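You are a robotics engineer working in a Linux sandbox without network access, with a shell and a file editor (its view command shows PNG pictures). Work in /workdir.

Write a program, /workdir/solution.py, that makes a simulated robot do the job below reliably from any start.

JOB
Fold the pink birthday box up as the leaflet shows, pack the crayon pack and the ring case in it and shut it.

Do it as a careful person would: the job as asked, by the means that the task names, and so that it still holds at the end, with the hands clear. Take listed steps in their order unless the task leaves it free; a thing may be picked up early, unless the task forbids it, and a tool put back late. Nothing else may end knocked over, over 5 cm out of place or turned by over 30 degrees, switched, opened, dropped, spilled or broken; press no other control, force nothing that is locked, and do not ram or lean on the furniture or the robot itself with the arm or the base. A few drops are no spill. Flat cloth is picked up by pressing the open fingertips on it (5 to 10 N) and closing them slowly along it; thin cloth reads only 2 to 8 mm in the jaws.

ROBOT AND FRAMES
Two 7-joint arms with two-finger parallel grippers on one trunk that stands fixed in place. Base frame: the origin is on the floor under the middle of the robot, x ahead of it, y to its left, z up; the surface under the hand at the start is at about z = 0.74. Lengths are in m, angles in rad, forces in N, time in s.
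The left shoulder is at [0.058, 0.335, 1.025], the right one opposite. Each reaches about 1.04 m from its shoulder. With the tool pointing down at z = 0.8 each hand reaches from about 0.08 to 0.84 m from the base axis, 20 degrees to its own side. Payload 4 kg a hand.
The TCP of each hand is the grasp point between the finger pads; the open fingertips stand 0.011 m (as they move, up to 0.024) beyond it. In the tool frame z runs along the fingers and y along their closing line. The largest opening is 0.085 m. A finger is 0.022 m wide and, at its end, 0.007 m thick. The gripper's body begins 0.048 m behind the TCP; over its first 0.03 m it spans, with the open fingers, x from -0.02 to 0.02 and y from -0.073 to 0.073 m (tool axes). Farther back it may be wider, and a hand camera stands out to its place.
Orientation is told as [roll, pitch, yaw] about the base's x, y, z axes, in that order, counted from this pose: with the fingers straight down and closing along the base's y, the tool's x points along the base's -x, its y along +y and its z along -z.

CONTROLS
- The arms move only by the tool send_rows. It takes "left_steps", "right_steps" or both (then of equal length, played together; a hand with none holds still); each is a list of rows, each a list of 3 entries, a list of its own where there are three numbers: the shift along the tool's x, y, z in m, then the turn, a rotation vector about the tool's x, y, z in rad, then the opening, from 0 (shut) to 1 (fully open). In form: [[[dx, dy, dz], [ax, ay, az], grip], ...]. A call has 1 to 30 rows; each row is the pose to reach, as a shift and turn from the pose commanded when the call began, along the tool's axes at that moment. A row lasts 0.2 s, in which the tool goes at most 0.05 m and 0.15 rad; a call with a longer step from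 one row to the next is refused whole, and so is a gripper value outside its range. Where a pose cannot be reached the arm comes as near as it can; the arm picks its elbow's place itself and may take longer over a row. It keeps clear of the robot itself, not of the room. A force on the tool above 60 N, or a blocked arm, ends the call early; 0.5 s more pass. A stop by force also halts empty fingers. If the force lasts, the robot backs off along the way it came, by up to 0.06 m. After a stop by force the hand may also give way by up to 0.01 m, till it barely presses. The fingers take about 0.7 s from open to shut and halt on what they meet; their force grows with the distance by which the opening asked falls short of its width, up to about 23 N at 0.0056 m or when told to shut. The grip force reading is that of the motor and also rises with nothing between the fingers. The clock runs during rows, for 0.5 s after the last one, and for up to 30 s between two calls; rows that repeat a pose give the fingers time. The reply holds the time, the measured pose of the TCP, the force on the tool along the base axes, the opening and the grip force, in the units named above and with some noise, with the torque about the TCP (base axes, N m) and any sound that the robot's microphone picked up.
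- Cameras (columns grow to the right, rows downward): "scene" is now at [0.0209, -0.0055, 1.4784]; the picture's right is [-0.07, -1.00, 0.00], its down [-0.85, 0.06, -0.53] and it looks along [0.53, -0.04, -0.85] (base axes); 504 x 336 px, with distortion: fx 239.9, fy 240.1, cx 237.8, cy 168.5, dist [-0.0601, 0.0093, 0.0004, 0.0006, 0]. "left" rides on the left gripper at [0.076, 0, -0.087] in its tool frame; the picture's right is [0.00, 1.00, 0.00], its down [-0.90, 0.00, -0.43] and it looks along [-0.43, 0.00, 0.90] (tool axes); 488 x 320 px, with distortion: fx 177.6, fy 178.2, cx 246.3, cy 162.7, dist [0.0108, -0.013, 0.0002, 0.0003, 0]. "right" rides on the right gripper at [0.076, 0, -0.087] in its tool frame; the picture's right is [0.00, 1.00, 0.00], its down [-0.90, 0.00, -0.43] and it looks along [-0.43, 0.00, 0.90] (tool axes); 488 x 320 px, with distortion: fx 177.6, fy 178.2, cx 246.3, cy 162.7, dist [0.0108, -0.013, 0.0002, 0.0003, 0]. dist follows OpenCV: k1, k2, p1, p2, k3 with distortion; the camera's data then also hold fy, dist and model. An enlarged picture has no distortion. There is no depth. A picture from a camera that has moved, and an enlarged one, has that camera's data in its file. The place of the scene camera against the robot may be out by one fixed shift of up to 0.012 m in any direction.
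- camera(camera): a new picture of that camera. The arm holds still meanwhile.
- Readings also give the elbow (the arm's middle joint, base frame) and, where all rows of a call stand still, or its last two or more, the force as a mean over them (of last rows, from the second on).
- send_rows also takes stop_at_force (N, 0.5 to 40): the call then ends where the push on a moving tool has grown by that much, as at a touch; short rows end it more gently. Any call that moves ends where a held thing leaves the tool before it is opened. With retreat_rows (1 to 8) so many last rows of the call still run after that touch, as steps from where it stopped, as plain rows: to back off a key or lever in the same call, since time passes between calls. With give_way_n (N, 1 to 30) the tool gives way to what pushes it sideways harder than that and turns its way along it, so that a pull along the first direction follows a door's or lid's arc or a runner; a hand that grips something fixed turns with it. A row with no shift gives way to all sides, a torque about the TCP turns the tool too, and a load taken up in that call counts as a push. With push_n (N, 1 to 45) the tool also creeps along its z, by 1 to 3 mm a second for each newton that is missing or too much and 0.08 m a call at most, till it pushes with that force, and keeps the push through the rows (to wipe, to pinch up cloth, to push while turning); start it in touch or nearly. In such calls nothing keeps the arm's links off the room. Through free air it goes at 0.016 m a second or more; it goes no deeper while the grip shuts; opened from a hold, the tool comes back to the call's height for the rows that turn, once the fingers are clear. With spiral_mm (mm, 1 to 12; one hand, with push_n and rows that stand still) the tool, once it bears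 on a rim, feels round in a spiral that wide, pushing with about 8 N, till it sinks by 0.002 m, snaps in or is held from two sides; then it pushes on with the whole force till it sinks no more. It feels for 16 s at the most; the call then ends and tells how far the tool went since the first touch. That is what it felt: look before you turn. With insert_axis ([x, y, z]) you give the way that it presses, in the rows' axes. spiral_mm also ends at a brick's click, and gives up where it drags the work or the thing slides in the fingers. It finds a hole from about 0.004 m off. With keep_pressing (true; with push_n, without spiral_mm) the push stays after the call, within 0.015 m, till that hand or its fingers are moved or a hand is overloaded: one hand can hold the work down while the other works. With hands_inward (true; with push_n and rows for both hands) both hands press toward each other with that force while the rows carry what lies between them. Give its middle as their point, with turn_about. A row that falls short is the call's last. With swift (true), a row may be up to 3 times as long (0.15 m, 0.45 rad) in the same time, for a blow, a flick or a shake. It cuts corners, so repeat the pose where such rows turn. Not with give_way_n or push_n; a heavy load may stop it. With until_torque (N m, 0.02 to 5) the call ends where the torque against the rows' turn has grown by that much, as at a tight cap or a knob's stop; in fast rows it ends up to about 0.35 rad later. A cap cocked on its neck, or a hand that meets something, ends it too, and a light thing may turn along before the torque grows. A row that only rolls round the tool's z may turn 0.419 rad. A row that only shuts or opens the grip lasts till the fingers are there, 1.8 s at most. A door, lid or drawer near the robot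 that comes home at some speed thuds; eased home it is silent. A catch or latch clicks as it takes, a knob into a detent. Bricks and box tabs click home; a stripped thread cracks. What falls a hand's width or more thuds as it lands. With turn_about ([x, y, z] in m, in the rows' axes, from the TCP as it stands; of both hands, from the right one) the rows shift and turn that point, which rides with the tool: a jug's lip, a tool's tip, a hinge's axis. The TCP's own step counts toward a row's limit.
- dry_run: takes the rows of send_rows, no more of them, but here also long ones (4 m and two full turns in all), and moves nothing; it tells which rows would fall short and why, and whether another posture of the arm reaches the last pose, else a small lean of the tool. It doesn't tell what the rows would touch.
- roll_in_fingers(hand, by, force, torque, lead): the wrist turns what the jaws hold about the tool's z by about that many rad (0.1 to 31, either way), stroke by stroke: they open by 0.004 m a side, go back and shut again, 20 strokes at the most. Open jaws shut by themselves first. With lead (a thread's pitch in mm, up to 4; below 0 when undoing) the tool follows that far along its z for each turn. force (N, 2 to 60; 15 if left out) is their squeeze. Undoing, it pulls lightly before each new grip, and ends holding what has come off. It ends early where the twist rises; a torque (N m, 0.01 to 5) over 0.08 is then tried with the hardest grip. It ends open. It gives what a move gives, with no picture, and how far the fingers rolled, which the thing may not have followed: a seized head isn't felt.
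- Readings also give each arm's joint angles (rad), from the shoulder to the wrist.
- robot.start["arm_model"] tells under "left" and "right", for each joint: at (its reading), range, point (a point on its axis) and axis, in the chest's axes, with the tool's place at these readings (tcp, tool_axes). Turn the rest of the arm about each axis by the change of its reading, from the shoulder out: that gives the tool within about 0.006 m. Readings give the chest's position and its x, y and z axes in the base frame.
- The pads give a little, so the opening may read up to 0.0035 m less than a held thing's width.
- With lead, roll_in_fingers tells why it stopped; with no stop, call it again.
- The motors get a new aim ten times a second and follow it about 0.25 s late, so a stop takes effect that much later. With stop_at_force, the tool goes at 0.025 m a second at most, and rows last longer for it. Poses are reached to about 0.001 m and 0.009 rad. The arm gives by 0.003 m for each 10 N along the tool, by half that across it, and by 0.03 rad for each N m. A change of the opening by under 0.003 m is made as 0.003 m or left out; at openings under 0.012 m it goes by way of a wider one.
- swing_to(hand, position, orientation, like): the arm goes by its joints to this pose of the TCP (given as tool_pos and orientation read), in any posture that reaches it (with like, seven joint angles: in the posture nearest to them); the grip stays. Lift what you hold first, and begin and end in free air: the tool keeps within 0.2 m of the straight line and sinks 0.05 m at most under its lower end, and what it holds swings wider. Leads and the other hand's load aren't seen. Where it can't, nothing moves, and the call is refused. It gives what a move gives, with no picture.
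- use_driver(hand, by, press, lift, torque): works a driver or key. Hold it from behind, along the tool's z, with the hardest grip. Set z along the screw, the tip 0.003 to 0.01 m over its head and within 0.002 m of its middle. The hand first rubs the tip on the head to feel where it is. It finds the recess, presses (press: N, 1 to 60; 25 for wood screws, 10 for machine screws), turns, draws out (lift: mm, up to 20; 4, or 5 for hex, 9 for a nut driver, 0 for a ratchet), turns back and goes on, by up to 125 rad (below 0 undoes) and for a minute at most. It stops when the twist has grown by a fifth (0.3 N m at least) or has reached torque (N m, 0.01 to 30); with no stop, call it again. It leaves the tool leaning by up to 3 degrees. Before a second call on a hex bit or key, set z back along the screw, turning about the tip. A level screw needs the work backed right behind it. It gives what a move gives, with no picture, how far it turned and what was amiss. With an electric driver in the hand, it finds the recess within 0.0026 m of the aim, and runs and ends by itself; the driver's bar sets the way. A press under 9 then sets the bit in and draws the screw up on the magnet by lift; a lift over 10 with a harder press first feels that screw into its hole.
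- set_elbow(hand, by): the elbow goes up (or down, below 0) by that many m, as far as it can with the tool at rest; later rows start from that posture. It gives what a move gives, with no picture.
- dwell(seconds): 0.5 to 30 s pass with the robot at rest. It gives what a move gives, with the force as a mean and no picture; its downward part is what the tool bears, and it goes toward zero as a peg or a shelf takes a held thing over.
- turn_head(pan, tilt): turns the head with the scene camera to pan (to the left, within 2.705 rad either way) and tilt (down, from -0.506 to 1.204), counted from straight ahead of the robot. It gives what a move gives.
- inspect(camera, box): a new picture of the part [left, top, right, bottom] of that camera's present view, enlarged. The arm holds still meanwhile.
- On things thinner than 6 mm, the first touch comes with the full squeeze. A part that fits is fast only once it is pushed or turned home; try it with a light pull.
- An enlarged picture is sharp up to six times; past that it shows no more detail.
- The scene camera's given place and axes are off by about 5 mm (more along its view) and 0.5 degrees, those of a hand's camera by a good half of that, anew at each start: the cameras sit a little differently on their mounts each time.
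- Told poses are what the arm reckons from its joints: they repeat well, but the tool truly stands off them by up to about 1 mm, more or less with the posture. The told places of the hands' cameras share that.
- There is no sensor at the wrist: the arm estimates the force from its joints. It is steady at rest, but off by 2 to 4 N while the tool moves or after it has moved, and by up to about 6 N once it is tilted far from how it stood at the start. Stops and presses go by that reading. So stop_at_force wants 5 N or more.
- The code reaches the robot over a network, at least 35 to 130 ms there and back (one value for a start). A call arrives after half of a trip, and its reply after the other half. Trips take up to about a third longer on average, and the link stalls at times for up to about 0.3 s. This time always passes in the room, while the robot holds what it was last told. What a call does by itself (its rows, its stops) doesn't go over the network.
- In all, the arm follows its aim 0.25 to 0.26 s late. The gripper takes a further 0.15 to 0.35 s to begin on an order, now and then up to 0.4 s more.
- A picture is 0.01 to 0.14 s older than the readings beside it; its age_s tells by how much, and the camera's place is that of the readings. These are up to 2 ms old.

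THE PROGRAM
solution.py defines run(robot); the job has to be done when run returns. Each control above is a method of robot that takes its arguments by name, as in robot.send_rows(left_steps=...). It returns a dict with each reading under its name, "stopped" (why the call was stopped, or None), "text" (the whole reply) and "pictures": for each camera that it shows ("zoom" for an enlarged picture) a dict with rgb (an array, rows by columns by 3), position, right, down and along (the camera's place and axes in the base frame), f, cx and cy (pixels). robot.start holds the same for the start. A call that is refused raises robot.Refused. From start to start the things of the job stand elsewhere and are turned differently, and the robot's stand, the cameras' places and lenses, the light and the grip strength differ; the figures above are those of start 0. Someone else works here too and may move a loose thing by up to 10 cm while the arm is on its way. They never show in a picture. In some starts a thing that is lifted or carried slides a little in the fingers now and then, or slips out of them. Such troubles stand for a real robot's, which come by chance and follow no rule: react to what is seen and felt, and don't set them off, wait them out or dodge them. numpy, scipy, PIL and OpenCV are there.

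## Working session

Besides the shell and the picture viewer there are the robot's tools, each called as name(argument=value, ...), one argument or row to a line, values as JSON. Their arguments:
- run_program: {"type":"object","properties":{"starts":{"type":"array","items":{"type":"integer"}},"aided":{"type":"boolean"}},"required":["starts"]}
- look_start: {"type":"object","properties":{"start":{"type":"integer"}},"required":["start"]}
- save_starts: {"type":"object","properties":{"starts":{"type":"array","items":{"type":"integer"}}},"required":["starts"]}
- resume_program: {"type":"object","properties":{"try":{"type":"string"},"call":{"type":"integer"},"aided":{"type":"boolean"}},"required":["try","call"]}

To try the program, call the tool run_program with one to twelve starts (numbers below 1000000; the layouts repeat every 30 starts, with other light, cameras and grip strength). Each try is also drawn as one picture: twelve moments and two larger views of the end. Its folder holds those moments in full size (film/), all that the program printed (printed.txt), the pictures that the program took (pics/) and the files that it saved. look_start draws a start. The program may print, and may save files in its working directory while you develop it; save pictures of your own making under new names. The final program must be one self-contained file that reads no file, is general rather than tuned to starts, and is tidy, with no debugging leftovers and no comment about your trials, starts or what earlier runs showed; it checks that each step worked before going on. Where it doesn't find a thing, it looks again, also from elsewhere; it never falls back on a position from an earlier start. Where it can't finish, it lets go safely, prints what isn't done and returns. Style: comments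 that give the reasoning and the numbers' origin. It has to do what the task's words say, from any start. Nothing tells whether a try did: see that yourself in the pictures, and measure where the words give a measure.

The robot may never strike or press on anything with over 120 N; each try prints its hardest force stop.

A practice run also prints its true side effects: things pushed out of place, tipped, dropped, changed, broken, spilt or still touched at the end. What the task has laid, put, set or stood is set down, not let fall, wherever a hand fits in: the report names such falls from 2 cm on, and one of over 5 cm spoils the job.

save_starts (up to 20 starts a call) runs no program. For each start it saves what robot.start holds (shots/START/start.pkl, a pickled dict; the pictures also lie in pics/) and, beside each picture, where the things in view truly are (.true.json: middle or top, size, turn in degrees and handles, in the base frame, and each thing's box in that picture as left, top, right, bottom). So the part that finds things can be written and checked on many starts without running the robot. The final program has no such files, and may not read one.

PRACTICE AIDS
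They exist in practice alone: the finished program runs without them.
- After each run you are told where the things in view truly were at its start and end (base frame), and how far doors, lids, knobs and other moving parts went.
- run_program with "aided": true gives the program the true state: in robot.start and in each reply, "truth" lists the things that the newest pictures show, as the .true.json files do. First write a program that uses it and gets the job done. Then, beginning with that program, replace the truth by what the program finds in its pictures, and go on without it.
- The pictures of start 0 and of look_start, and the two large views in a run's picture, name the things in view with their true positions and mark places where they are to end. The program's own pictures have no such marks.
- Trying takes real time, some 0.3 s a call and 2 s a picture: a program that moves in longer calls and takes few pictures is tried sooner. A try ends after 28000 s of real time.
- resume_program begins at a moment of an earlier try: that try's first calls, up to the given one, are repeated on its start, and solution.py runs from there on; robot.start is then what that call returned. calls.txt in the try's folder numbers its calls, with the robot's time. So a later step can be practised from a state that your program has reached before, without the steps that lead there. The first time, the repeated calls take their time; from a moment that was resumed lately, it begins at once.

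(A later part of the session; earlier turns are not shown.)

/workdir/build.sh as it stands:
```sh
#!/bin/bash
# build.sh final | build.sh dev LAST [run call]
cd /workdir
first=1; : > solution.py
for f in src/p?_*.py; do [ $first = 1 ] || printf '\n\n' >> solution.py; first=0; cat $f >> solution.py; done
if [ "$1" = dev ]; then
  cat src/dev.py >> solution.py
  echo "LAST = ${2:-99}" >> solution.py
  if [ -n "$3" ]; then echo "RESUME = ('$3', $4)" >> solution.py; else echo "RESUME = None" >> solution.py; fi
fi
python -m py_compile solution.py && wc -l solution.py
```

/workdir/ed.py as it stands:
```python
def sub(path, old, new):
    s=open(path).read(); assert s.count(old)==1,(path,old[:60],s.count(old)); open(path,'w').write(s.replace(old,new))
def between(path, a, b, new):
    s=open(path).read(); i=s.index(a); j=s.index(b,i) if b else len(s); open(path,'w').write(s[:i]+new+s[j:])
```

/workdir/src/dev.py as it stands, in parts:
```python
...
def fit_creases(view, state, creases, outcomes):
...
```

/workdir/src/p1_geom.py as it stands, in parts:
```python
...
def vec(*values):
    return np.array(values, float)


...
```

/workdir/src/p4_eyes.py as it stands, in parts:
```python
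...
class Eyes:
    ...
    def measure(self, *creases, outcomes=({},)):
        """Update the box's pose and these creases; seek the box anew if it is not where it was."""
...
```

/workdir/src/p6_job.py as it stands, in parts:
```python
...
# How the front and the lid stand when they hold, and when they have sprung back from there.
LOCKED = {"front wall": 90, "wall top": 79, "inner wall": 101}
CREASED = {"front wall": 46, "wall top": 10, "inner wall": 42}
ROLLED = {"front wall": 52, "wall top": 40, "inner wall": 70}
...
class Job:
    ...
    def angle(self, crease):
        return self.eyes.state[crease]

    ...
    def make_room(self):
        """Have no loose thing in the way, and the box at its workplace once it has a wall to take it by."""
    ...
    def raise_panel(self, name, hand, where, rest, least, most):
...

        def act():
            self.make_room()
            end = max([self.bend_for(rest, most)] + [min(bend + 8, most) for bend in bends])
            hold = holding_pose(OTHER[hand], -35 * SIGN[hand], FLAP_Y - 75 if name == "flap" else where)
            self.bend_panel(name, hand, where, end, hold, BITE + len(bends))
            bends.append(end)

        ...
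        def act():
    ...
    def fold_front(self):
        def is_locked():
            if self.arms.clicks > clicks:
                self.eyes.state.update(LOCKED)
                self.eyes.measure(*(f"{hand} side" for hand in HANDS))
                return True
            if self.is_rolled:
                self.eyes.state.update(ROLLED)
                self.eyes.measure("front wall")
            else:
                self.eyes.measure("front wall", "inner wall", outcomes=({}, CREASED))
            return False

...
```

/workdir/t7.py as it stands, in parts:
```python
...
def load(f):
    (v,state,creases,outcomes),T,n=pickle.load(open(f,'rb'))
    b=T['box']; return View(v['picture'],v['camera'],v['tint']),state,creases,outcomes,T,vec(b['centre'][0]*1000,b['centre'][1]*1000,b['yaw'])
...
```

```bash
cd /workdir && cut -c1-200 runs/060_start127/trace.txt | grep -v "thing scene\|camera $\|inspect $" | head -25
```

```text
191 0 camera b@[ 445.   34.  741. -118.    0.] cp@[ 465. -213.  748. -120.    0.] rc@[678. 229. 753. 119.   0.] lfe=86 ls=83 wt=40 iw=70 fw=52 rs=85 rbe=86 lbe=83 rfe=86 
== 6 raising and locking the front wall
    fit share 0.90 fw=52 err [ 1.  -0.2 -0.2] 
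    fit share 0.92  err [ 0.9 -0.1 -0.2] 
196 373  l [-0. 44. 69.] F[1. 2. 1.] w0.0 r [  5. -72.  61.] F[-0. -1.  1.] w69.8 
198 374  l [ 0. 44. 16.] F[-1.  1.  4.] w0.0 r [  6. -72.  46.] F[-3.  0.  1.] w69.8 
199 376  l [-0. 44.  6.] F[-1. -7. 23.] w0.0 r [  5. -73.  33.] F[-1. -1. -0.] w69.8 
200 380  l [-0. 46.  6.] F[-0. -3. 21.] w0.0 r [  6. -54.  56.] F[ 1. -1.  0.] w34.6 b@[ 447.   33.  741. -118.    0.] lfe=91 fw=88 rfe=90 
201 381  l [-0. 46.  6.] F[-0. -3. 21.] w0.0 r [  6. -51.  43.] F[ 0. -1.  2.] w31.0 iw=80 
202 382  l [-0. 46.  6.] F[-0. -3. 21.] w0.0 r [  5. -54.  39.] F[-2. -1.  4.] w28.4 iw=92 
203 384  l [-0. 46.  6.] F[-0. -3. 21.] w0.0 r [  5. -56.  36.] F[-0. -2.  7.] w24.5 iw=103 
204 386  l [-0. 46.  6.] F[-0. -3. 21.] w0.0 r [  5. -58.  33.] F[ 1. -1.  8.] w18.7 ls=86 wt=45 iw=110 
205 388  l [-0. 46.  6.] F[-0. -3. 21.] w0.0 r [  5. -61.  29.] F[-1. -1.  5.] w10.1 wt=58 iw=119 fw=90 rs=88 
206 391  l [-59. -62.  89.] F[1. 1. 0.] w0.0 
207 392  l [-60. -62.  71.] F[-0.  1.  2.] w0.0 
208 393  l [-60. -61.  61.] F[ 0. -1. 12.] w0.0 ls=88 wt=68 iw=111 
209 395  l [-60. -61.  59.] F[ 1. -2. 22.] w0.0 wt=80 iw=101 {'heard': 'click, click'}
210 396  l [-60. -62.  79.] F[0. 0. 1.] w0.0 
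211 398  r [  5. -61.  24.] F[-2.  0.  1.] w40.3 
212 399  l [-61. -62. 109.] F[ 1. -1.  0.] w0.0 r [  6. -62. 110.] F[-1. -1.  1.] w40.3 
213 404  l [-274. -199.  150.] F[0. 1. 1.] w0.0 r [378. 151. 152.] F[-1. -1.  1.] w0.0 
214 407 swing_to right[-0.17, 0.26, -0.06, 2.04, 0.02, 0.85, 0.09]->[-0.87, 0.44, -1.0, 2.01, 0.46, 0.94, -0.37] 
    fit share 0.91 ls=90 rs=89 err [ 1.4  0.5 -0.5] 
```

```bash
cd /workdir && ./build.sh final >/dev/null && cat > t10.py <<'EOF'
from t7 import *
for d in sorted(glob.glob('runs/05[48]_start*')):
    fs=sorted(glob.glob(d+'/fit_*.pkl')); done=0
    for f in fs:
        view,state,creases,outcomes,T,tf=load(f)
        if 'wall top' in T and T['wall top']['now']>35 and creases and (('front wall' in creases) or 'left side' in creases):
            r,sh=fit_creases(view,state,('front wall',),(LOCKED,ROLLED))
            print(f[5:],'%.2f'%sh,vec(r['x'],r['y'],r['yaw'])-tf,'fw %.0f/%.0f'%(r['front wall'],T['front wall']['now']),'wt %.0f'%r['wall top']); done+=1
            if done>3: break
EOF
python t10.py; grep -h "heard" runs/05*/trace.txt | sed "s/.*'heard'//" | sort | uniq -c
```

```text
054_start100/fit_200.pkl 0.60 [ 2.4  1.  -0.2] fw 126/90 wt 40
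054_start101/fit_226.pkl 0.77 [ 1.5  1.7 -0.4] fw 92/90 wt 40
054_start102/fit_237.pkl 0.61 [-1.5 -3.5  0.8] fw 86/90 wt 40
054_start103/fit_193.pkl 0.75 [ 2.9  1.5 -0.9] fw 91/90 wt 79
054_start105/fit_194.pkl 0.63 [ 2.1  0.8 -1.5] fw 127/90 wt 40
054_start106/fit_229.pkl 0.71 [1.4 1.1 0. ] fw 91/90 wt 79
054_start107/fit_199.pkl 0.66 [ 0.6 -0.2 -0.5] fw 89/90 wt 40
054_start108/fit_212.pkl 0.57 [-1.8 -4.   0.8] fw 88/90 wt 40
058_start120/fit_192.pkl 0.65 [ 0.5 -1.7  0.3] fw 88/90 wt 40
058_start121/fit_200.pkl 0.60 [2. 0. 0.] fw 126/90 wt 40
058_start124/fit_192.pkl 0.70 [ 2.4  1.5 -0.3] fw 89/90 wt 79
058_start125/fit_204.pkl 0.71 [ 2.4  0.7 -0.9] fw 91/90 wt 79
058_start126/fit_193.pkl 0.65 [ 0.6  0.9 -0.3] fw 89/90 wt 79
058_start127/fit_192.pkl 0.88 [ 0.8  0.  -0.2] fw 52/52 wt 40
058_start127/fit_231.pkl 0.08 [ 52.4 -27.   -3.6] fw -2/52 wt 15
058_start127/fit_233.pkl 0.88 [ 1.2  0.4 -0.6] fw 52/52 wt 40
058_start127/fit_280.pkl 0.12 [ 53.9 -26.6  -2.8] fw 17/52 wt 15
058_start128/fit_219.pkl 0.63 [ 1.6  2.5 -0. ] fw 130/90 wt 40
058_start129/fit_200.pkl 0.72 [ 1.5  2.3 -0.5] fw 91/90 wt 79
     19 : 'click, click'}
```

```bash
cd /workdir && python - <<'EOF'
from ed import *
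p='src/p6_job.py'
between(p,'''        def is_locked():''','''        def act():
            self.make_room()
            if self.angle("front wall") > 25''','''        def is_locked():
            if not self.is_rolled:
                self.eyes.measure("front wall", "inner wall", outcomes=({}, CREASED))
                return False
            # Unlocked, the wall springs back. It is seen edge on, so the tabs' click counts too.
            self.eyes.measure("front wall", outcomes=(LOCKED, ROLLED))
            stands = self.angle("front wall") > (65 if self.arms.clicks > clicks else 80)
            self.eyes.state.update(LOCKED if stands else ROLLED)
            return stands

''')
sub(p,'''LOCKED = {"front wall": 90, "wall top": 79, "inner wall": 101}''','''LOCKED = {"front wall": 90, "wall top": 79, "inner wall": 101,
          "left side": 89, "right side": 89, "left front ear": 90, "right front ear": 90}''')
EOF
./build.sh final; python t10.py; ./build.sh dev 13
```

```text
1606 solution.py
054_start100/fit_200.pkl 0.94 [ 2.4 -0.   0. ] fw 92/90 wt 79
054_start101/fit_226.pkl 0.96 [ 1.   1.  -0.1] fw 91/90 wt 79
054_start102/fit_237.pkl 0.94 [ 0.2 -0.9  0.1] fw 90/90 wt 79
054_start103/fit_193.pkl 0.94 [ 2.4  0.5 -0.6] fw 91/90 wt 79
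054_start105/fit_194.pkl 0.94 [ 1.8 -0.6 -1.1] fw 91/90 wt 79
054_start106/fit_229.pkl 0.94 [0.9 0.  0.3] fw 90/90 wt 79
054_start107/fit_199.pkl 0.95 [ 1.  -0.2 -0.6] fw 89/90 wt 79
054_start108/fit_212.pkl 0.89 [ 0.6 -0.6 -0.2] fw 91/90 wt 79
058_start120/fit_192.pkl 0.95 [ 1.8  0.2 -0.3] fw 90/90 wt 79
058_start121/fit_200.pkl 0.95 [ 1.7 -1.2  0.3] fw 91/90 wt 79
058_start124/fit_192.pkl 0.95 [ 2.3  1.3 -0.2] fw 89/90 wt 79
058_start125/fit_204.pkl 0.94 [ 1.8 -0.6 -0.5] fw 90/90 wt 79
058_start126/fit_193.pkl 0.91 [ 0.6  0.7 -0.2] fw 89/90 wt 79
058_start127/fit_192.pkl 0.88 [ 0.8  0.  -0.2] fw 52/52 wt 40
058_start127/fit_231.pkl 0.08 [ 52.4 -27.   -3.6] fw -2/52 wt 15
058_start127/fit_233.pkl 0.88 [ 1.2  0.4 -0.6] fw 52/52 wt 40
058_start127/fit_280.pkl 0.12 [ 53.9 -26.6  -2.8] fw 17/52 wt 15
058_start128/fit_219.pkl 0.94 [1.2 1.2 0.3] fw 91/90 wt 79
058_start129/fit_200.pkl 0.95 [ 0.8  1.1 -0.2] fw 91/90 wt 79
1708 solution.py
```

run_program(
  starts=[109,110,112,113,114,115,116,117,118,119],
  aided=true,
)

```text
start 109: the program ran to its end; ended at 585 s after 311 calls; force stops 0; side effects: none; picture: runs/061_start109/film.png
truly, at the start (base frame, m): pink birthday box middle [0.408, -0.014, 0.742], turned -75.0 degrees; crayon pack middle [0.489, -0.204, 0.748], turned -25.0 degrees; pink birthday box inside top [0.409, -0.014, 0.743], turned -75.0 degrees; ring case middle [0.48, 0.186, 0.753], turned 88.0 degrees; pink birthday box right back ear middle [0.524, -0.094, 0.742], turned to -0.0 degrees (shut 90.0, open 0.0); pink birthday box right side middle [0.435, -0.118, 0.742], turned to -0.0 degrees (shut 90.0, open 0.0); pink birthday box right front ear middle [0.346, -0.141, 0.742], turned to -0.0 degrees (shut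 90.0, open 0.0); pink birthday box left back ear middle [0.469, 0.113, 0.742], turned to -0.0 degrees (shut 90.0, open 0.0); pink birthday box right lid wing middle [0.608, -0.061, 0.742], turned to -0.0 degrees (shut 90.0, open 0.0); pink birthday box left side middle [0.38, 0.089, 0.742], turned to -0.0 degrees (shut 90.0, open 0.0); pink birthday box back wall middle [0.497, 0.009, 0.742], turned to -0.0 degrees (shut 90.0, open 0.0); pink birthday box left lid wing middle [0.56, 0.125, 0.742], turned to -0.0 degrees (shut 90.0, open 0.0); pink birthday box left front ear middle [0.291, 0.066, 0.742], turned to -0.0 degrees (shut 90.0, open 0.0); pink birthday box lid middle [0.581, 0.031, 0.742], turned to 0.1 degrees (shut 90.0, open 0.0); pink birthday box front wall middle [0.318, -0.038, 0.742], turned to -0.1 degrees (shut 90.0, open 0.0); pink birthday box wall top middle [0.291, -0.045, 0.742], turned to -0.0 degrees (shut 90.0, open 0.0)
truly, at the end (base frame, m): pink birthday box middle [0.408, -0.013, 0.741], turned -118.0 degrees; crayon pack middle [0.4, -0.035, 0.751], turned -28.0 degrees; pink birthday box inside top [0.41, -0.013, 0.743], turned -118.0 degrees; ring case middle [0.431, 0.018, 0.756], turned 152.0 degrees; pink birthday box right back ear middle [0.44, -0.089, 0.767], turned to 89.6 degrees (shut 90.0, open 0.0); pink birthday box right lid wing middle [0.376, -0.083, 0.772], turned to 90.2 degrees (shut 90.0, open 0.0); pink birthday box right side middle [0.37, -0.085, 0.767], turned to 89.4 degrees (shut 90.0, open 0.0); screen frame middle [0.65, 0.495, 0.748], turned -10.0 degrees; pink birthday box left side middle [0.446, 0.06, 0.767], turned to 89.4 degrees (shut 90.0, open 0.0); pink birthday box left lid wing middle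 [0.447, 0.051, 0.773], turned to 98.2 degrees (shut 90.0, open 0.0); pink birthday box back wall middle [0.468, -0.044, 0.767], turned to 87.6 degrees (shut 90.0, open 0.0); pink birthday box lid middle [0.415, -0.016, 0.791], turned to 93.3 degrees (shut 90.0, open 0.0); pink birthday box wall top middle [0.352, 0.017, 0.793], turned to 79.1 degrees (shut 90.0, open 0.0); pink birthday box front wall middle [0.349, 0.018, 0.767], turned to 89.5 degrees (shut 90.0, open 0.0); pink birthday box inner wall middle [0.355, 0.015, 0.769], turned to 100.0 degrees (shut 90.0, open 0.0); pink birthday box lid flap middle [0.359, 0.013, 0.769], turned to 86.5 degrees (shut 90.0, open 0.0)
truly, parts that move: pink birthday box right back ear turns from 90 (shut) to 0 (open) degrees: -0 at the start, -47.3 to 147 on the way, 89.6 at the end; pink birthday box right side turns from 90 (shut) to 0 (open) degrees: -0 at the start, -0 to 151.7 on the way, 89.4 at the end; pink birthday box right front ear turns from 90 (shut) to 0 (open) degrees: -0 at the start, -47.4 to 146.3 on the way, 89.6 at the end; pink birthday box left back ear turns from 90 (shut) to 0 (open) degrees: -0 at the start, -28.6 to 147 on the way, 89.6 at the end; pink birthday box right lid wing turns from 90 (shut) to 0 (open) degrees: -0 at the start, -0 to 170.9 on the way, 90.2 at the end; pink birthday box left side turns from 90 (shut) to 0 (open) degrees: -0 at the start, -0 to 147.1 on the way, 89.4 at the end; pink birthday box back wall turns from 90 (shut) to 0 (open) degrees: -0 at the start, -0.7 to 90.5 on the way, 87.6 at the end; pink birthday box left lid wing turns from 90 (shut) to 0 (open) degrees: -0 at the start, -0 to 171.6 on the way, 98.2 at the end
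cal [ 0.1  0.2 -0.2]
0|24 ls82|74 rs85|91 lbe86 ls73 lfe86|109 rbe85 rs76 rfe85|127 rs86 ls83|  ! 184 :  in row 4 (right hand): the held thing left the tool; , heard: click, click
140 fw90 wt79 iw100|192 lw98|209 rw98|226 f53|242|260|278 lbe90 rw90 bw88 l93 f86|k0.59

start 110: the program ran to its end; ended at 638 s after 345 calls; force stops 0; side effects: none; picture: runs/061_start110/film.png
truly, at the start (base frame, m): pink birthday box middle [0.481, -0.069, 0.741], turned -87.0 degrees; crayon pack middle [0.581, -0.248, 0.748], turned 147.0 degrees; pink birthday box inside top [0.483, -0.069, 0.743], turned -87.0 degrees; ring case middle [0.584, 0.18, 0.753], turned -15.0 degrees; pink birthday box right side middle [0.487, -0.176, 0.741], turned to -0.0 degrees (shut 90.0, open 0.0); pink birthday box right back ear middle [0.579, -0.171, 0.741], turned to 0.0 degrees (shut 90.0, open 0.0); pink birthday box right front ear middle [0.395, -0.182, 0.741], turned to -0.0 degrees (shut 90.0, open 0.0); pink birthday box right lid wing middle [0.669, -0.155, 0.741], turned to 0.0 degrees (shut 90.0, open 0.0); pink birthday box left side middle [0.475, 0.037, 0.741], turned to -0.0 degrees (shut 90.0, open 0.0); pink birthday box left front ear middle [0.383, 0.032, 0.741], turned to -0.0 degrees (shut 90.0, open 0.0); pink birthday box back wall middle [0.573, -0.064, 0.741], turned to -0.0 degrees (shut 90.0, open 0.0); pink birthday box left back ear middle [0.566, 0.043, 0.741], turned to 0.0 degrees (shut 90.0, open 0.0); pink birthday box front wall middle [0.389, -0.075, 0.741], turned to -0.0 degrees (shut 90.0, open 0.0); pink birthday box wall top middle [0.36, -0.077, 0.741], turned to -0.0 degrees (shut 90.0, open 0.0); pink birthday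 box lid middle [0.66, -0.059, 0.741], turned to -0.0 degrees (shut 90.0, open 0.0); pink birthday box inner wall middle [0.332, -0.078, 0.741], turned to -0.0 degrees (shut 90.0, open 0.0)
truly, at the end (base frame, m): pink birthday box middle [0.413, 0.013, 0.741], turned -118.0 degrees; crayon pack middle [0.407, -0.01, 0.751], turned 152.0 degrees; pink birthday box inside top [0.414, 0.012, 0.743], turned -118.0 degrees; ring case middle [0.435, 0.043, 0.756], turned 61.0 degrees; pink birthday box left side middle [0.451, 0.085, 0.767], turned to 89.5 degrees (shut 90.0, open 0.0); pink birthday box left lid wing middle [0.452, 0.077, 0.772], turned to 98.3 degrees (shut 90.0, open 0.0); pink birthday box right back ear middle [0.444, -0.064, 0.767], turned to 89.7 degrees (shut 90.0, open 0.0); pink birthday box right lid wing middle [0.381, -0.057, 0.772], turned to 90.2 degrees (shut 90.0, open 0.0); pink birthday box right side middle [0.375, -0.059, 0.767], turned to 89.5 degrees (shut 90.0, open 0.0); pink birthday box wall top middle [0.357, 0.043, 0.793], turned to 80.3 degrees (shut 90.0, open 0.0); pink birthday box front wall middle [0.354, 0.045, 0.767], turned to 89.5 degrees (shut 90.0, open 0.0); pink birthday box inner wall middle [0.36, 0.041, 0.768], turned to 98.8 degrees (shut 90.0, open 0.0); screen frame middle [0.7, 0.495, 0.748], turned -10.0 degrees; pink birthday box lid flap middle [0.364, 0.039, 0.769], turned to 86.2 degrees (shut 90.0, open 0.0); pink birthday box lid middle [0.419, 0.01, 0.791], turned to 93.6 degrees (shut 90.0, open 0.0); pink birthday box left back ear middle [0.494, 0.03, 0.767], turned to 89.7 degrees (shut 90.0, open 0.0)
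truly, parts that move: pink birthday box right side turns from 90 (shut) to 0 (open) degrees: -0 at the start, -0 to 150.4 on the way, 89.5 at the end; pink birthday box right back ear turns from 90 (shut) to 0 (open) degrees: 0 at the start, -42.5 to 147.4 on the way, 89.7 at the end; pink birthday box right front ear turns from 90 (shut) to 0 (open) degrees: -0 at the start, -42.5 to 148.6 on the way, 89.6 at the end; pink birthday box right lid wing turns from 90 (shut) to 0 (open) degrees: 0 at the start, 0 to 167.5 on the way, 90.2 at the end; pink birthday box left side turns from 90 (shut) to 0 (open) degrees: -0 at the start, -0 to 147.8 on the way, 89.5 at the end; pink birthday box left front ear turns from 90 (shut) to 0 (open) degrees: -0 at the start, -31.4 to 149.8 on the way, 89.6 at the end; pink birthday box back wall turns from 90 (shut) to 0 (open) degrees: -0 at the start, -0.6 to 90.5 on the way, 87.6 at the end; pink birthday box left back ear turns from 90 (shut) to 0 (open) degrees: 0 at the start, -31.4 to 146.6 on the way, 89.7 at the end
cal [ 0.6 -0.7  0.3]
0|24 ls83|75 rs84|92 ls73 lfe86 lbe85|110 rs75 rbe86 rfe86|128 rs85 ls83|  ! 197 :  in row 3 (right hand): the held thing left the tool; 
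  ! 204 :  in row 4 (right hand): the held thing left the tool; , heard: click, click
141 fw90 wt80 iw99|212 lw99|229 rw96|246 f45|274|293|311 bw88 lbe90 l94 f86|k0.46

start 112: the program ran to its end; ended at 649 s after 331 calls; force stops 0; side effects: none; picture: runs/061_start112/film.png
truly, at the start (base frame, m): pink birthday box middle [0.427, 0.066, 0.742], turned -84.0 degrees; crayon pack middle [0.509, -0.207, 0.748], turned 135.0 degrees; pink birthday box inside top [0.429, 0.066, 0.743], turned -84.0 degrees; ring case middle [0.462, 0.304, 0.753], turned -22.0 degrees; pink birthday box left back ear middle [0.507, 0.182, 0.742], turned to -0.0 degrees (shut 90.0, open 0.0); pink birthday box left lid wing middle [0.598, 0.18, 0.742], turned to -0.0 degrees (shut 90.0, open 0.0); pink birthday box left side middle [0.416, 0.172, 0.742], turned to -0.0 degrees (shut 90.0, open 0.0); pink birthday box back wall middle [0.519, 0.075, 0.742], turned to -0.0 degrees (shut 90.0, open 0.0); pink birthday box lid middle [0.605, 0.085, 0.742], turned to 0.1 degrees (shut 90.0, open 0.0); pink birthday box right back ear middle [0.529, -0.031, 0.742], turned to -0.0 degrees (shut 90.0, open 0.0); pink birthday box right side middle [0.438, -0.041, 0.742], turned to -0.0 degrees (shut 90.0, open 0.0); pink birthday box left front ear middle [0.324, 0.163, 0.742], turned to -0.0 degrees (shut 90.0, open 0.0); pink birthday box lid flap middle [0.687, 0.093, 0.742], turned to -0.0 degrees (shut 90.0, open 0.0); pink birthday box right lid wing middle [0.618, -0.011, 0.742], turned to -0.0 degrees (shut 90.0, open 0.0); pink birthday box right front ear middle [0.346, -0.05, 0.742], turned to -0.0 degrees (shut 90.0, open 0.0); pink birthday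 box front wall middle [0.335, 0.056, 0.742], turned to -0.1 degrees (shut 90.0, open 0.0)
truly, at the end (base frame, m): pink birthday box middle [0.409, 0.015, 0.741], turned -120.0 degrees; ring case middle [0.432, 0.045, 0.756], turned 60.0 degrees; pink birthday box left side middle [0.45, 0.086, 0.767], turned to 89.4 degrees (shut 90.0, open 0.0); pink birthday box left lid wing middle [0.449, 0.078, 0.772], turned to 98.9 degrees (shut 90.0, open 0.0); pink birthday box right back ear middle [0.438, -0.063, 0.767], turned to 89.5 degrees (shut 90.0, open 0.0); pink birthday box right lid wing middle [0.374, -0.054, 0.772], turned to 90.4 degrees (shut 90.0, open 0.0); pink birthday box right side middle [0.369, -0.056, 0.767], turned to 89.4 degrees (shut 90.0, open 0.0); pink birthday box wall top middle [0.354, 0.046, 0.793], turned to 78.6 degrees (shut 90.0, open 0.0); pink birthday box front wall middle [0.351, 0.048, 0.767], turned to 89.6 degrees (shut 90.0, open 0.0); pink birthday box inner wall middle [0.357, 0.044, 0.769], turned to 100.5 degrees (shut 90.0, open 0.0); pink birthday box lid flap middle [0.361, 0.042, 0.769], turned to 87.6 degrees (shut 90.0, open 0.0); pink birthday box lid middle [0.414, 0.012, 0.791], turned to 92.4 degrees (shut 90.0, open 0.0); screen frame middle [0.7, 0.545, 0.748], turned -10.0 degrees; pink birthday box back wall middle [0.468, -0.018, 0.767], turned to 88.8 degrees (shut 90.0, open 0.0)
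truly, parts that move: pink birthday box left back ear turns from 90 (shut) to 0 (open) degrees: -0 at the start, -28.4 to 147.7 on the way, 89.5 at the end; pink birthday box left lid wing turns from 90 (shut) to 0 (open) degrees: -0 at the start, -0 to 172 on the way, 98.9 at the end; pink birthday box left side turns from 90 (shut) to 0 (open) degrees: -0 at the start, -0 to 147.1 on the way, 89.4 at the end; pink birthday box back wall turns from 90 (shut) to 0 (open) degrees: -0 at the start, -0.3 to 90.5 on the way, 88.8 at the end; pink birthday box lid turns from 90 (shut) to 0 (open) degrees: 0.1 at the start, -0.4 to 92.4 on the way, 92.4 at the end; pink birthday box right back ear turns from 90 (shut) to 0 (open) degrees: -0 at the start, -45.8 to 148.2 on the way, 89.5 at the end; pink birthday box right side turns from 90 (shut) to 0 (open) degrees: -0 at the start, -0 to 151.3 on the way, 89.4 at the end; pink birthday box left front ear turns from 90 (shut) to 0 (open) degrees: -0 at the start, -28.5 to 148.9 on the way, 89.6 at the end
cal [ 0.5  0.1 -0.5]
0|24 ls83|74 rs85|91 lbe85 ls73 lfe86|109 rbe86 rs76 rfe86|127 ls83 rs86|  ! 194 :  in row 4 (right hand): the held thing left the tool; 
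  ! 203 :  in row 4 (right hand): the held thing left the tool; , heard: click, click
140 fw90 wt79 iw100|211 lw99|228 rw97|245 f53|261|279|  ? fit 331 share 0.87 bw=89 l=116 err [2.1 0.8 0.1] {'l': 23, 'f': -33, 'rw': 8}
297 lbe90 bw89 l92 f88 rw90|k0.57

start 113: the program ran to its end; ended at 799 s after 434 calls; force stops 0; side effects: none; picture: runs/061_start113/film.png
truly, at the start (base frame, m): pink birthday box middle [0.415, 0.043, 0.741], turned -113.0 degrees; crayon pack middle [0.493, -0.211, 0.748], turned 160.0 degrees; pink birthday box inside top [0.417, 0.042, 0.743], turned -113.0 degrees; ring case middle [0.462, 0.237, 0.753], turned 96.0 degrees; pink birthday box left side middle [0.457, 0.142, 0.741], turned to -0.0 degrees (shut 90.0, open 0.0); pink birthday box right lid wing middle [0.546, -0.116, 0.741], turned to 0.0 degrees (shut 90.0, open 0.0); pink birthday box left back ear middle [0.541, 0.106, 0.741], turned to 0.0 degrees (shut 90.0, open 0.0); pink birthday box right back ear middle [0.458, -0.091, 0.741], turned to 0.0 degrees (shut 90.0, open 0.0); pink birthday box left front ear middle [0.372, 0.178, 0.741], turned to -0.0 degrees (shut 90.0, open 0.0); pink birthday box left lid wing middle [0.62, 0.06, 0.741], turned to 0.0 degrees (shut 90.0, open 0.0); pink birthday box right side middle [0.373, -0.056, 0.741], turned to -0.0 degrees (shut 90.0, open 0.0); pink birthday box back wall middle [0.5, 0.007, 0.741], turned to -0.0 degrees (shut 90.0, open 0.0); pink birthday box lid middle [0.58, -0.027, 0.741], turned to -0.0 degrees (shut 90.0, open 0.0); pink birthday box front wall middle [0.33, 0.079, 0.741], turned to -0.0 degrees (shut 90.0, open 0.0); pink birthday box lid flap middle [0.656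, -0.059, 0.741], turned to 0.0 degrees (shut 90.0, open 0.0); pink birthday box wall top middle [0.303, 0.09, 0.741], turned to -0.0 degrees (shut 90.0, open 0.0)
truly, at the end (base frame, m): pink birthday box middle [0.414, 0.008, 0.741], turned -118.0 degrees; crayon pack middle [0.406, -0.016, 0.751], turned 152.0 degrees; pink birthday box inside top [0.415, 0.007, 0.743], turned -118.0 degrees; ring case middle [0.435, 0.037, 0.756], turned 152.0 degrees; pink birthday box left side middle [0.452, 0.08, 0.767], turned to 89.5 degrees (shut 90.0, open 0.0); pink birthday box left lid wing middle [0.453, 0.072, 0.772], turned to 97.0 degrees (shut 90.0, open 0.0); pink birthday box right back ear middle [0.445, -0.068, 0.767], turned to 89.7 degrees (shut 90.0, open 0.0); pink birthday box right lid wing middle [0.382, -0.062, 0.772], turned to 90.0 degrees (shut 90.0, open 0.0); pink birthday box right side middle [0.375, -0.064, 0.767], turned to 89.5 degrees (shut 90.0, open 0.0); pink birthday box wall top middle [0.358, 0.038, 0.793], turned to 77.9 degrees (shut 90.0, open 0.0); pink birthday box front wall middle [0.355, 0.04, 0.767], turned to 89.6 degrees (shut 90.0, open 0.0); pink birthday box inner wall middle [0.361, 0.036, 0.769], turned to 101.1 degrees (shut 90.0, open 0.0); pink birthday box lid flap middle [0.365, 0.034, 0.769], turned to 86.2 degrees (shut 90.0, open 0.0); screen frame middle [0.7, 0.545, 0.748], turned -10.0 degrees; pink birthday box back wall middle [0.474, -0.024, 0.767], turned to 87.6 degrees (shut 90.0, open 0.0); pink birthday box lid middle [0.42, 0.005, 0.791], turned to 93.6 degrees (shut 90.0, open 0.0)
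truly, parts that move: pink birthday box left side turns from 90 (shut) to 0 (open) degrees: -0 at the start, -0 to 148.3 on the way, 89.5 at the end; pink birthday box right lid wing turns from 90 (shut) to 0 (open) degrees: 0 at the start, 0 to 170.4 on the way, 90 at the end; pink birthday box left back ear turns from 90 (shut) to 0 (open) degrees: 0 at the start, -33.6 to 146.6 on the way, 89.7 at the end; pink birthday box right back ear turns from 90 (shut) to 0 (open) degrees: 0 at the start, -39.9 to 149.1 on the way, 89.7 at the end; pink birthday box left front ear turns from 90 (shut) to 0 (open) degrees: -0 at the start, -33.7 to 148.9 on the way, 89.6 at the end; pink birthday box left lid wing turns from 90 (shut) to 0 (open) degrees: 0 at the start, 0 to 170.8 on the way, 97 at the end; pink birthday box right side turns from 90 (shut) to 0 (open) degrees: -0 at the start, -0 to 149.9 on the way, 89.5 at the end; pink birthday box back wall turns from 90 (shut) to 0 (open) degrees: -0 at the start, -0.2 to 90.5 on the way, 87.6 at the end
cal [ 0.4 -0.5 -0. ]
0|25 rs83|75 ls83|92 ls74 lbe85 lfe86|110 rbe87 rs75 rfe86|128 ls84 rs84|  ! 273 :  in row 3 (right hand): the held thing left the tool; 
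141 fw90 wt78 iw101|314 lw98|331 rw97|348 f52|364|382|400 rw90 lbe90 bw88 l94 f86|k0.60

start 114: the program ran to its end; ended at 590 s after 299 calls; force stops 0; side effects: none; picture: runs/061_start114/film.png
truly, at the start (base frame, m): pink birthday box middle [0.438, -0.043, 0.742], turned -86.0 degrees; crayon pack middle [0.552, -0.334, 0.748], turned -121.0 degrees; pink birthday box inside top [0.44, -0.043, 0.743], turned -86.0 degrees; ring case middle [0.631, 0.164, 0.753], turned 54.0 degrees; pink birthday box left back ear middle [0.522, 0.07, 0.742], turned to -0.0 degrees (shut 90.0, open 0.0); pink birthday box left side middle [0.431, 0.064, 0.742], turned to -0.0 degrees (shut 90.0, open 0.0); pink birthday box left lid wing middle [0.613, 0.065, 0.742], turned to -0.0 degrees (shut 90.0, open 0.0); pink birthday box right side middle [0.445, -0.15, 0.742], turned to -0.0 degrees (shut 90.0, open 0.0); pink birthday box back wall middle [0.53, -0.037, 0.742], turned to -0.0 degrees (shut 90.0, open 0.0); pink birthday box left front ear middle [0.339, 0.058, 0.742], turned to -0.0 degrees (shut 90.0, open 0.0); pink birthday box right back ear middle [0.537, -0.144, 0.742], turned to -0.0 degrees (shut 90.0, open 0.0); pink birthday box lid middle [0.617, -0.031, 0.742], turned to 0.1 degrees (shut 90.0, open 0.0); pink birthday box right front ear middle [0.353, -0.156, 0.742], turned to -0.0 degrees (shut 90.0, open 0.0); pink birthday box lid flap middle [0.699, -0.025, 0.742], turned to -0.0 degrees (shut 90.0, open 0.0); pink birthday box right lid wing middle [0.626, -0.126, 0.742], turned to -0.0 degrees (shut 90.0, open 0.0); pink birthday box front wall middle [0.346, -0.049, 0.742], turned to -0.1 degrees (shut 90.0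, open 0.0)
truly, at the end (base frame, m): pink birthday box middle [0.412, 0.013, 0.741], turned -118.0 degrees; crayon pack middle [0.405, -0.011, 0.751], turned 151.0 degrees; pink birthday box inside top [0.414, 0.012, 0.743], turned -118.0 degrees; ring case middle [0.435, 0.043, 0.756], turned 152.0 degrees; pink birthday box left side middle [0.451, 0.085, 0.767], turned to 89.3 degrees (shut 90.0, open 0.0); pink birthday box left lid wing middle [0.45, 0.077, 0.773], turned to 98.8 degrees (shut 90.0, open 0.0); screen frame middle [0.7, 0.395, 0.748], turned -10.0 degrees; pink birthday box right back ear middle [0.443, -0.064, 0.767], turned to 89.6 degrees (shut 90.0, open 0.0); pink birthday box right side middle [0.373, -0.059, 0.767], turned to 89.3 degrees (shut 90.0, open 0.0); pink birthday box right lid wing middle [0.378, -0.055, 0.772], turned to 90.7 degrees (shut 90.0, open 0.0); pink birthday box wall top middle [0.356, 0.043, 0.793], turned to 78.2 degrees (shut 90.0, open 0.0); pink birthday box front wall middle [0.354, 0.045, 0.767], turned to 89.6 degrees (shut 90.0, open 0.0); pink birthday box inner wall middle [0.36, 0.042, 0.769], turned to 100.8 degrees (shut 90.0, open 0.0); pink birthday box lid flap middle [0.363, 0.04, 0.769], turned to 89.0 degrees (shut 90.0, open 0.0); pink birthday box lid middle [0.417, 0.011, 0.791], turned to 91.2 degrees (shut 90.0, open 0.0); pink birthday box left back ear middle [0.493, 0.03, 0.767], turned to 89.6 degrees (shut 90.0, open 0.0)
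truly, parts that move: pink birthday box left back ear turns from 90 (shut) to 0 (open) degrees: -0 at the start, -31.2 to 148.2 on the way, 89.6 at the end; pink birthday box left side turns from 90 (shut) to 0 (open) degrees: -0 at the start, -0 to 147.8 on the way, 89.3 at the end; pink birthday box left lid wing turns from 90 (shut) to 0 (open) degrees: -0 at the start, -0 to 172 on the way, 98.8 at the end; pink birthday box right side turns from 90 (shut) to 0 (open) degrees: -0 at the start, -0 to 152.2 on the way, 89.3 at the end; pink birthday box back wall turns from 90 (shut) to 0 (open) degrees: -0 at the start, -0.4 to 90.5 on the way, 89.9 at the end; pink birthday box left front ear turns from 90 (shut) to 0 (open) degrees: -0 at the start, -31.3 to 149.1 on the way, 89.6 at the end; pink birthday box right back ear turns from 90 (shut) to 0 (open) degrees: -0 at the start, -49 to 148 on the way, 89.6 at the end; pink birthday box lid turns from 90 (shut) to 0 (open) degrees: 0.1 at the start, -0.2 to 91.2 on the way, 91.2 at the end
cal [ 1.2  0.4 -0.4]
0|  ? fit 26 share 0.75 ls=6 lfe=-3 lbe=68 err [ 1.2  0.4 -0.4] {'ls': 6, 'lbe': 68}
  ? fit 28 share 0.74  err [ 1.2  0.4 -0.4] {'ls': 6, 'lbe': 68}
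24 ls83|61 rs85|78 lbe86 ls73 lfe87|96 rs76 rbe86 rfe86|114 ls84 rs86|  ! 162 :  in row 3 (right hand): the held thing left the tool; 
  ! 172 :  in row 1 (right hand): the held thing left the tool; 
127 fw90 wt78 iw101|180 lw99|197 rw97|214 f46|230|248|  ? fit 299 share 0.82 bw=91 l=116 err [ 3.8  0.6 -0.6] {'l': 24, 'f': -34, 'rw': 8}
266 lbe90 bw90 l91 f89 rw91|k0.47

start 115: the program ran to its end; ended at 732 s after 382 calls; force stops 0; side effects: none; picture: runs/061_start115/film.png
truly, at the start (base frame, m): pink birthday box middle [0.483, -0.098, 0.742], turned -126.0 degrees; crayon pack middle [0.595, -0.268, 0.751], turned -40.0 degrees; pink birthday box inside top [0.484, -0.099, 0.743], turned -126.0 degrees; ring case middle [0.491, 0.154, 0.753], turned 38.0 degrees; pink birthday box left front ear middle [0.472, 0.043, 0.742], turned to -0.0 degrees (shut 90.0, open 0.0); pink birthday box left side middle [0.546, -0.012, 0.742], turned to -0.0 degrees (shut 90.0, open 0.0); pink birthday box front wall middle [0.408, -0.043, 0.741], turned to -0.0 degrees (shut 90.0, open 0.0); pink birthday box left back ear middle [0.62, -0.066, 0.742], turned to 0.0 degrees (shut 90.0, open 0.0); pink birthday box wall top middle [0.385, -0.026, 0.741], turned to 0.0 degrees (shut 90.0, open 0.0); pink birthday box inner wall middle [0.362, -0.009, 0.741], turned to 0.0 degrees (shut 90.0, open 0.0); pink birthday box right back ear middle [0.493, -0.238, 0.742], turned to 0.0 degrees (shut 90.0, open 0.0); pink birthday box right lid wing middle [0.572, -0.283, 0.741], turned to 0.0 degrees (shut 90.0, open 0.0); pink birthday box right side middle [0.419, -0.184, 0.741], turned to 0.0 degrees (shut 90.0, open 0.0); pink birthday box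 back wall middle [0.557, -0.153, 0.741], turned to -0.0 degrees (shut 90.0, open 0.0); pink birthday box lid middle [0.627, -0.204, 0.741], turned to 0.0 degrees (shut 90.0, open 0.0); pink birthday box left lid wing middle [0.686, -0.129, 0.741], turned to 0.0 degrees (shut 90.0, open 0.0)
truly, at the end (base frame, m): pink birthday box middle [0.41, 0.012, 0.741], turned -119.0 degrees; crayon pack middle [0.403, -0.011, 0.751], turned -29.0 degrees; pink birthday box inside top [0.411, 0.011, 0.743], turned -119.0 degrees; ring case middle [0.434, 0.045, 0.756], turned 152.0 degrees; pink birthday box left side middle [0.45, 0.083, 0.767], turned to 89.4 degrees (shut 90.0, open 0.0); pink birthday box left lid wing middle [0.449, 0.075, 0.772], turned to 99.0 degrees (shut 90.0, open 0.0); pink birthday box right back ear middle [0.439, -0.065, 0.767], turned to 89.5 degrees (shut 90.0, open 0.0); pink birthday box right lid wing middle [0.376, -0.057, 0.772], turned to 90.7 degrees (shut 90.0, open 0.0); pink birthday box right side middle [0.37, -0.06, 0.767], turned to 89.4 degrees (shut 90.0, open 0.0); screen frame middle [0.7, 0.445, 0.748], turned -10.0 degrees; pink birthday box wall top middle [0.354, 0.043, 0.793], turned to 78.6 degrees (shut 90.0, open 0.0); pink birthday box front wall middle [0.351, 0.044, 0.767], turned to 89.6 degrees (shut 90.0, open 0.0); pink birthday box inner wall middle [0.358, 0.041, 0.769], turned to 100.4 degrees (shut 90.0, open 0.0); pink birthday box lid flap middle [0.361, 0.039, 0.769], turned to 87.4 degrees (shut 90.0, open 0.0); pink birthday box lid middle [0.415, 0.009, 0.791], turned to 92.6 degrees (shut 90.0, open 0.0); pink birthday box left back ear middle [0.491, 0.028, 0.767], turned to 89.5 degrees (shut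 90.0, open 0.0)
truly, parts that move: pink birthday box left front ear turns from 90 (shut) to 0 (open) degrees: -0 at the start, -28 to 128 on the way, 89.6 at the end; pink birthday box left side turns from 90 (shut) to 0 (open) degrees: -0 at the start, -0 to 147 on the way, 89.4 at the end; pink birthday box front wall turns from 90 (shut) to 0 (open) degrees: -0 at the start, -2.9 to 90.6 on the way, 89.6 at the end; pink birthday box left back ear turns from 90 (shut) to 0 (open) degrees: 0 at the start, -28 to 146.6 on the way, 89.5 at the end; pink birthday box wall top turns from 90 (shut) to 0 (open) degrees: 0 at the start, 0 to 80.1 on the way, 78.6 at the end; pink birthday box inner wall turns from 90 (shut) to 0 (open) degrees: 0 at the start, -1 to 127.5 on the way, 100.4 at the end; pink birthday box right back ear turns from 90 (shut) to 0 (open) degrees: 0 at the start, -47.3 to 146.6 on the way, 89.5 at the end; pink birthday box right lid wing turns from 90 (shut) to 0 (open) degrees: 0 at the start, 0 to 172 on the way, 90.7 at the end
cal [-1.1  0.4 -1.1]
0|24 rs84|87 ls83|  ? fit 122 share 0.15 ls=111 lfe=5 lbe=8 err [-25.   44.    6.6] {'ls': 28, 'lfe': -16, 'rs': -6, 'rfe': 19, 'rbe': 8}
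  ? fit 124 share 0.82 ls=83 lfe=22 lbe=-11 err [ 1.1  0.5 -1. ] {'rs': -6, 'rfe': 19, 'rbe': 8}
  ? fit 126 share 0.82  err [ 1.3  0.3 -1. ] {'rs': -6, 'rfe': 19, 'rbe': 8}
104 lfe87 ls74 lbe85|149 rbe85 rs75 rfe85|167 ls84 rs85|  ! 242 :  in row 4 (right hand): the held thing left the tool; , heard: click, click
180 fw90 wt79 iw100|250 lw99|267 rw99|284 f54|312|330|348 lbe90 rw91 bw89 l93 f87|k0.59

start 116: the program ran to its end; ended at 586 s after 299 calls; force stops 0; side effects: none; picture: runs/061_start116/film.png
truly, at the start (base frame, m): pink birthday box middle [0.537, 0.014, 0.742], turned -95.0 degrees; crayon pack middle [0.508, -0.294, 0.748], turned 164.0 degrees; pink birthday box inside top [0.538, 0.013, 0.743], turned -95.0 degrees; ring case middle [0.579, 0.247, 0.753], turned 128.0 degrees; pink birthday box right side middle [0.527, -0.093, 0.742], turned to -0.0 degrees (shut 90.0, open 0.0); pink birthday box right front ear middle [0.435, -0.085, 0.742], turned to -0.0 degrees (shut 90.0, open 0.0); pink birthday box right back ear middle [0.619, -0.101, 0.742], turned to -0.0 degrees (shut 90.0, open 0.0); pink birthday box left front ear middle [0.454, 0.128, 0.742], turned to -0.0 degrees (shut 90.0, open 0.0); pink birthday box left side middle [0.546, 0.12, 0.742], turned to -0.0 degrees (shut 90.0, open 0.0); pink birthday box left back ear middle [0.638, 0.112, 0.742], turned to -0.0 degrees (shut 90.0, open 0.0); pink birthday box right lid wing middle [0.71, -0.098, 0.742], turned to -0.0 degrees (shut 90.0, open 0.0); pink birthday box front wall middle [0.445, 0.022, 0.742], turned to -0.1 degrees (shut 90.0, open 0.0); pink birthday box wall top middle [0.416, 0.024, 0.742], turned to -0.0 degrees (shut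 90.0, open 0.0); pink birthday box back wall middle [0.629, 0.005, 0.742], turned to -0.0 degrees (shut 90.0, open 0.0); pink birthday box inner wall middle [0.388, 0.027, 0.742], turned to 0.0 degrees (shut 90.0, open 0.0); pink birthday box lid middle [0.715, -0.002, 0.742], turned to 0.1 degrees (shut 90.0, open 0.0)
truly, at the end (base frame, m): pink birthday box middle [0.434, 0.015, 0.741], turned -118.0 degrees; crayon pack middle [0.427, -0.009, 0.751], turned 152.0 degrees; pink birthday box inside top [0.435, 0.014, 0.743], turned -118.0 degrees; ring case middle [0.456, 0.046, 0.756], turned -117.0 degrees; pink birthday box left side middle [0.472, 0.087, 0.767], turned to 89.3 degrees (shut 90.0, open 0.0); pink birthday box left lid wing middle [0.47, 0.08, 0.773], turned to 98.6 degrees (shut 90.0, open 0.0); pink birthday box right side middle [0.395, -0.057, 0.767], turned to 89.3 degrees (shut 90.0, open 0.0); pink birthday box right lid wing middle [0.4, -0.054, 0.773], turned to 90.4 degrees (shut 90.0, open 0.0); pink birthday box right back ear middle [0.465, -0.062, 0.767], turned to 89.6 degrees (shut 90.0, open 0.0); pink birthday box wall top middle [0.377, 0.045, 0.793], turned to 79.4 degrees (shut 90.0, open 0.0); pink birthday box front wall middle [0.374, 0.046, 0.767], turned to 89.5 degrees (shut 90.0, open 0.0); pink birthday box inner wall middle [0.381, 0.043, 0.769], turned to 99.6 degrees (shut 90.0, open 0.0); pink birthday box lid flap middle [0.384, 0.041, 0.77], turned to 89.1 degrees (shut 90.0, open 0.0); pink birthday box lid middle [0.438, 0.013, 0.792], turned to 91.1 degrees (shut 90.0, open 0.0); pink birthday box left back ear middle [0.514, 0.033, 0.767], turned to 89.6 degrees (shut 90.0, open 0.0); screen frame middle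 [0.75, 0.445, 0.748], turned -10.0 degrees
truly, parts that move: pink birthday box right side turns from 90 (shut) to 0 (open) degrees: -0 at the start, -0 to 150.9 on the way, 89.3 at the end; pink birthday box right front ear turns from 90 (shut) to 0 (open) degrees: -0 at the start, -44 to 147 on the way, 89.6 at the end; pink birthday box right back ear turns from 90 (shut) to 0 (open) degrees: -0 at the start, -44 to 145.9 on the way, 89.6 at the end; pink birthday box left front ear turns from 90 (shut) to 0 (open) degrees: -0 at the start, -32.6 to 148.7 on the way, 89.6 at the end; pink birthday box left side turns from 90 (shut) to 0 (open) degrees: -0 at the start, -0 to 148.1 on the way, 89.3 at the end; pink birthday box left back ear turns from 90 (shut) to 0 (open) degrees: -0 at the start, -32.5 to 146.6 on the way, 89.6 at the end; pink birthday box right lid wing turns from 90 (shut) to 0 (open) degrees: -0 at the start, -0 to 170.6 on the way, 90.4 at the end; pink birthday box front wall turns from 90 (shut) to 0 (open) degrees: -0.1 at the start, -3 to 90.6 on the way, 89.5 at the end
cal [-0.3 -0.6 -0.1]
0|24 rs84|61 ls83|78 lfe87 ls74 lbe86|96 rs74 rfe86 rbe85|114 rs85 ls84|  ! 164 :  in row 3 (right hand): the held thing left the tool; 
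  ! 172 :  in row 4 (right hand): the held thing left the tool; , heard: click, click
127 fw90 wt80 iw100|180 lw99|197 rw98|214 f52|230|248|266 lbe90 rw90 bw90 l91 f89|k0.52

start 117: the program ran to its end; ended at 571 s after 300 calls; force stops 0; side effects: none; picture: runs/061_start117/film.png
truly, at the start (base frame, m): pink birthday box middle [0.469, -0.002, 0.741], turned -69.0 degrees; crayon pack middle [0.634, -0.246, 0.748], turned -48.0 degrees; pink birthday box inside top [0.47, -0.001, 0.743], turned -69.0 degrees; ring case middle [0.404, 0.204, 0.753], turned 156.0 degrees; pink birthday box left back ear middle [0.515, 0.131, 0.741], turned to 0.0 degrees (shut 90.0, open 0.0); pink birthday box left lid wing middle [0.604, 0.154, 0.741], turned to 0.0 degrees (shut 90.0, open 0.0); pink birthday box left side middle [0.43, 0.098, 0.741], turned to -0.0 degrees (shut 90.0, open 0.0); pink birthday box back wall middle [0.555, 0.032, 0.741], turned to -0.0 degrees (shut 90.0, open 0.0); pink birthday box lid middle [0.636, 0.063, 0.741], turned to -0.0 degrees (shut 90.0, open 0.0); pink birthday box left front ear middle [0.344, 0.064, 0.741], turned to -0.0 degrees (shut 90.0, open 0.0); pink birthday box lid flap middle [0.713, 0.093, 0.741], turned to 0.0 degrees (shut 90.0, open 0.0); pink birthday box right front ear middle [0.421, -0.135, 0.741], turned to -0.0 degrees (shut 90.0, open 0.0); pink birthday box front wall middle [0.383, -0.035, 0.741], turned to -0.0 degrees (shut 90.0, open 0.0); pink birthday box right side middle [0.508, -0.102, 0.741], turned to -0.0 degrees (shut 90.0, open 0.0); pink birthday box right lid wing middle [0.673, -0.025, 0.741], turned to 0.0 degrees (shut 90.0, open 0.0); pink birthday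 box right back ear middle [0.593, -0.068, 0.741], turned to 0.0 degrees (shut 90.0, open 0.0)
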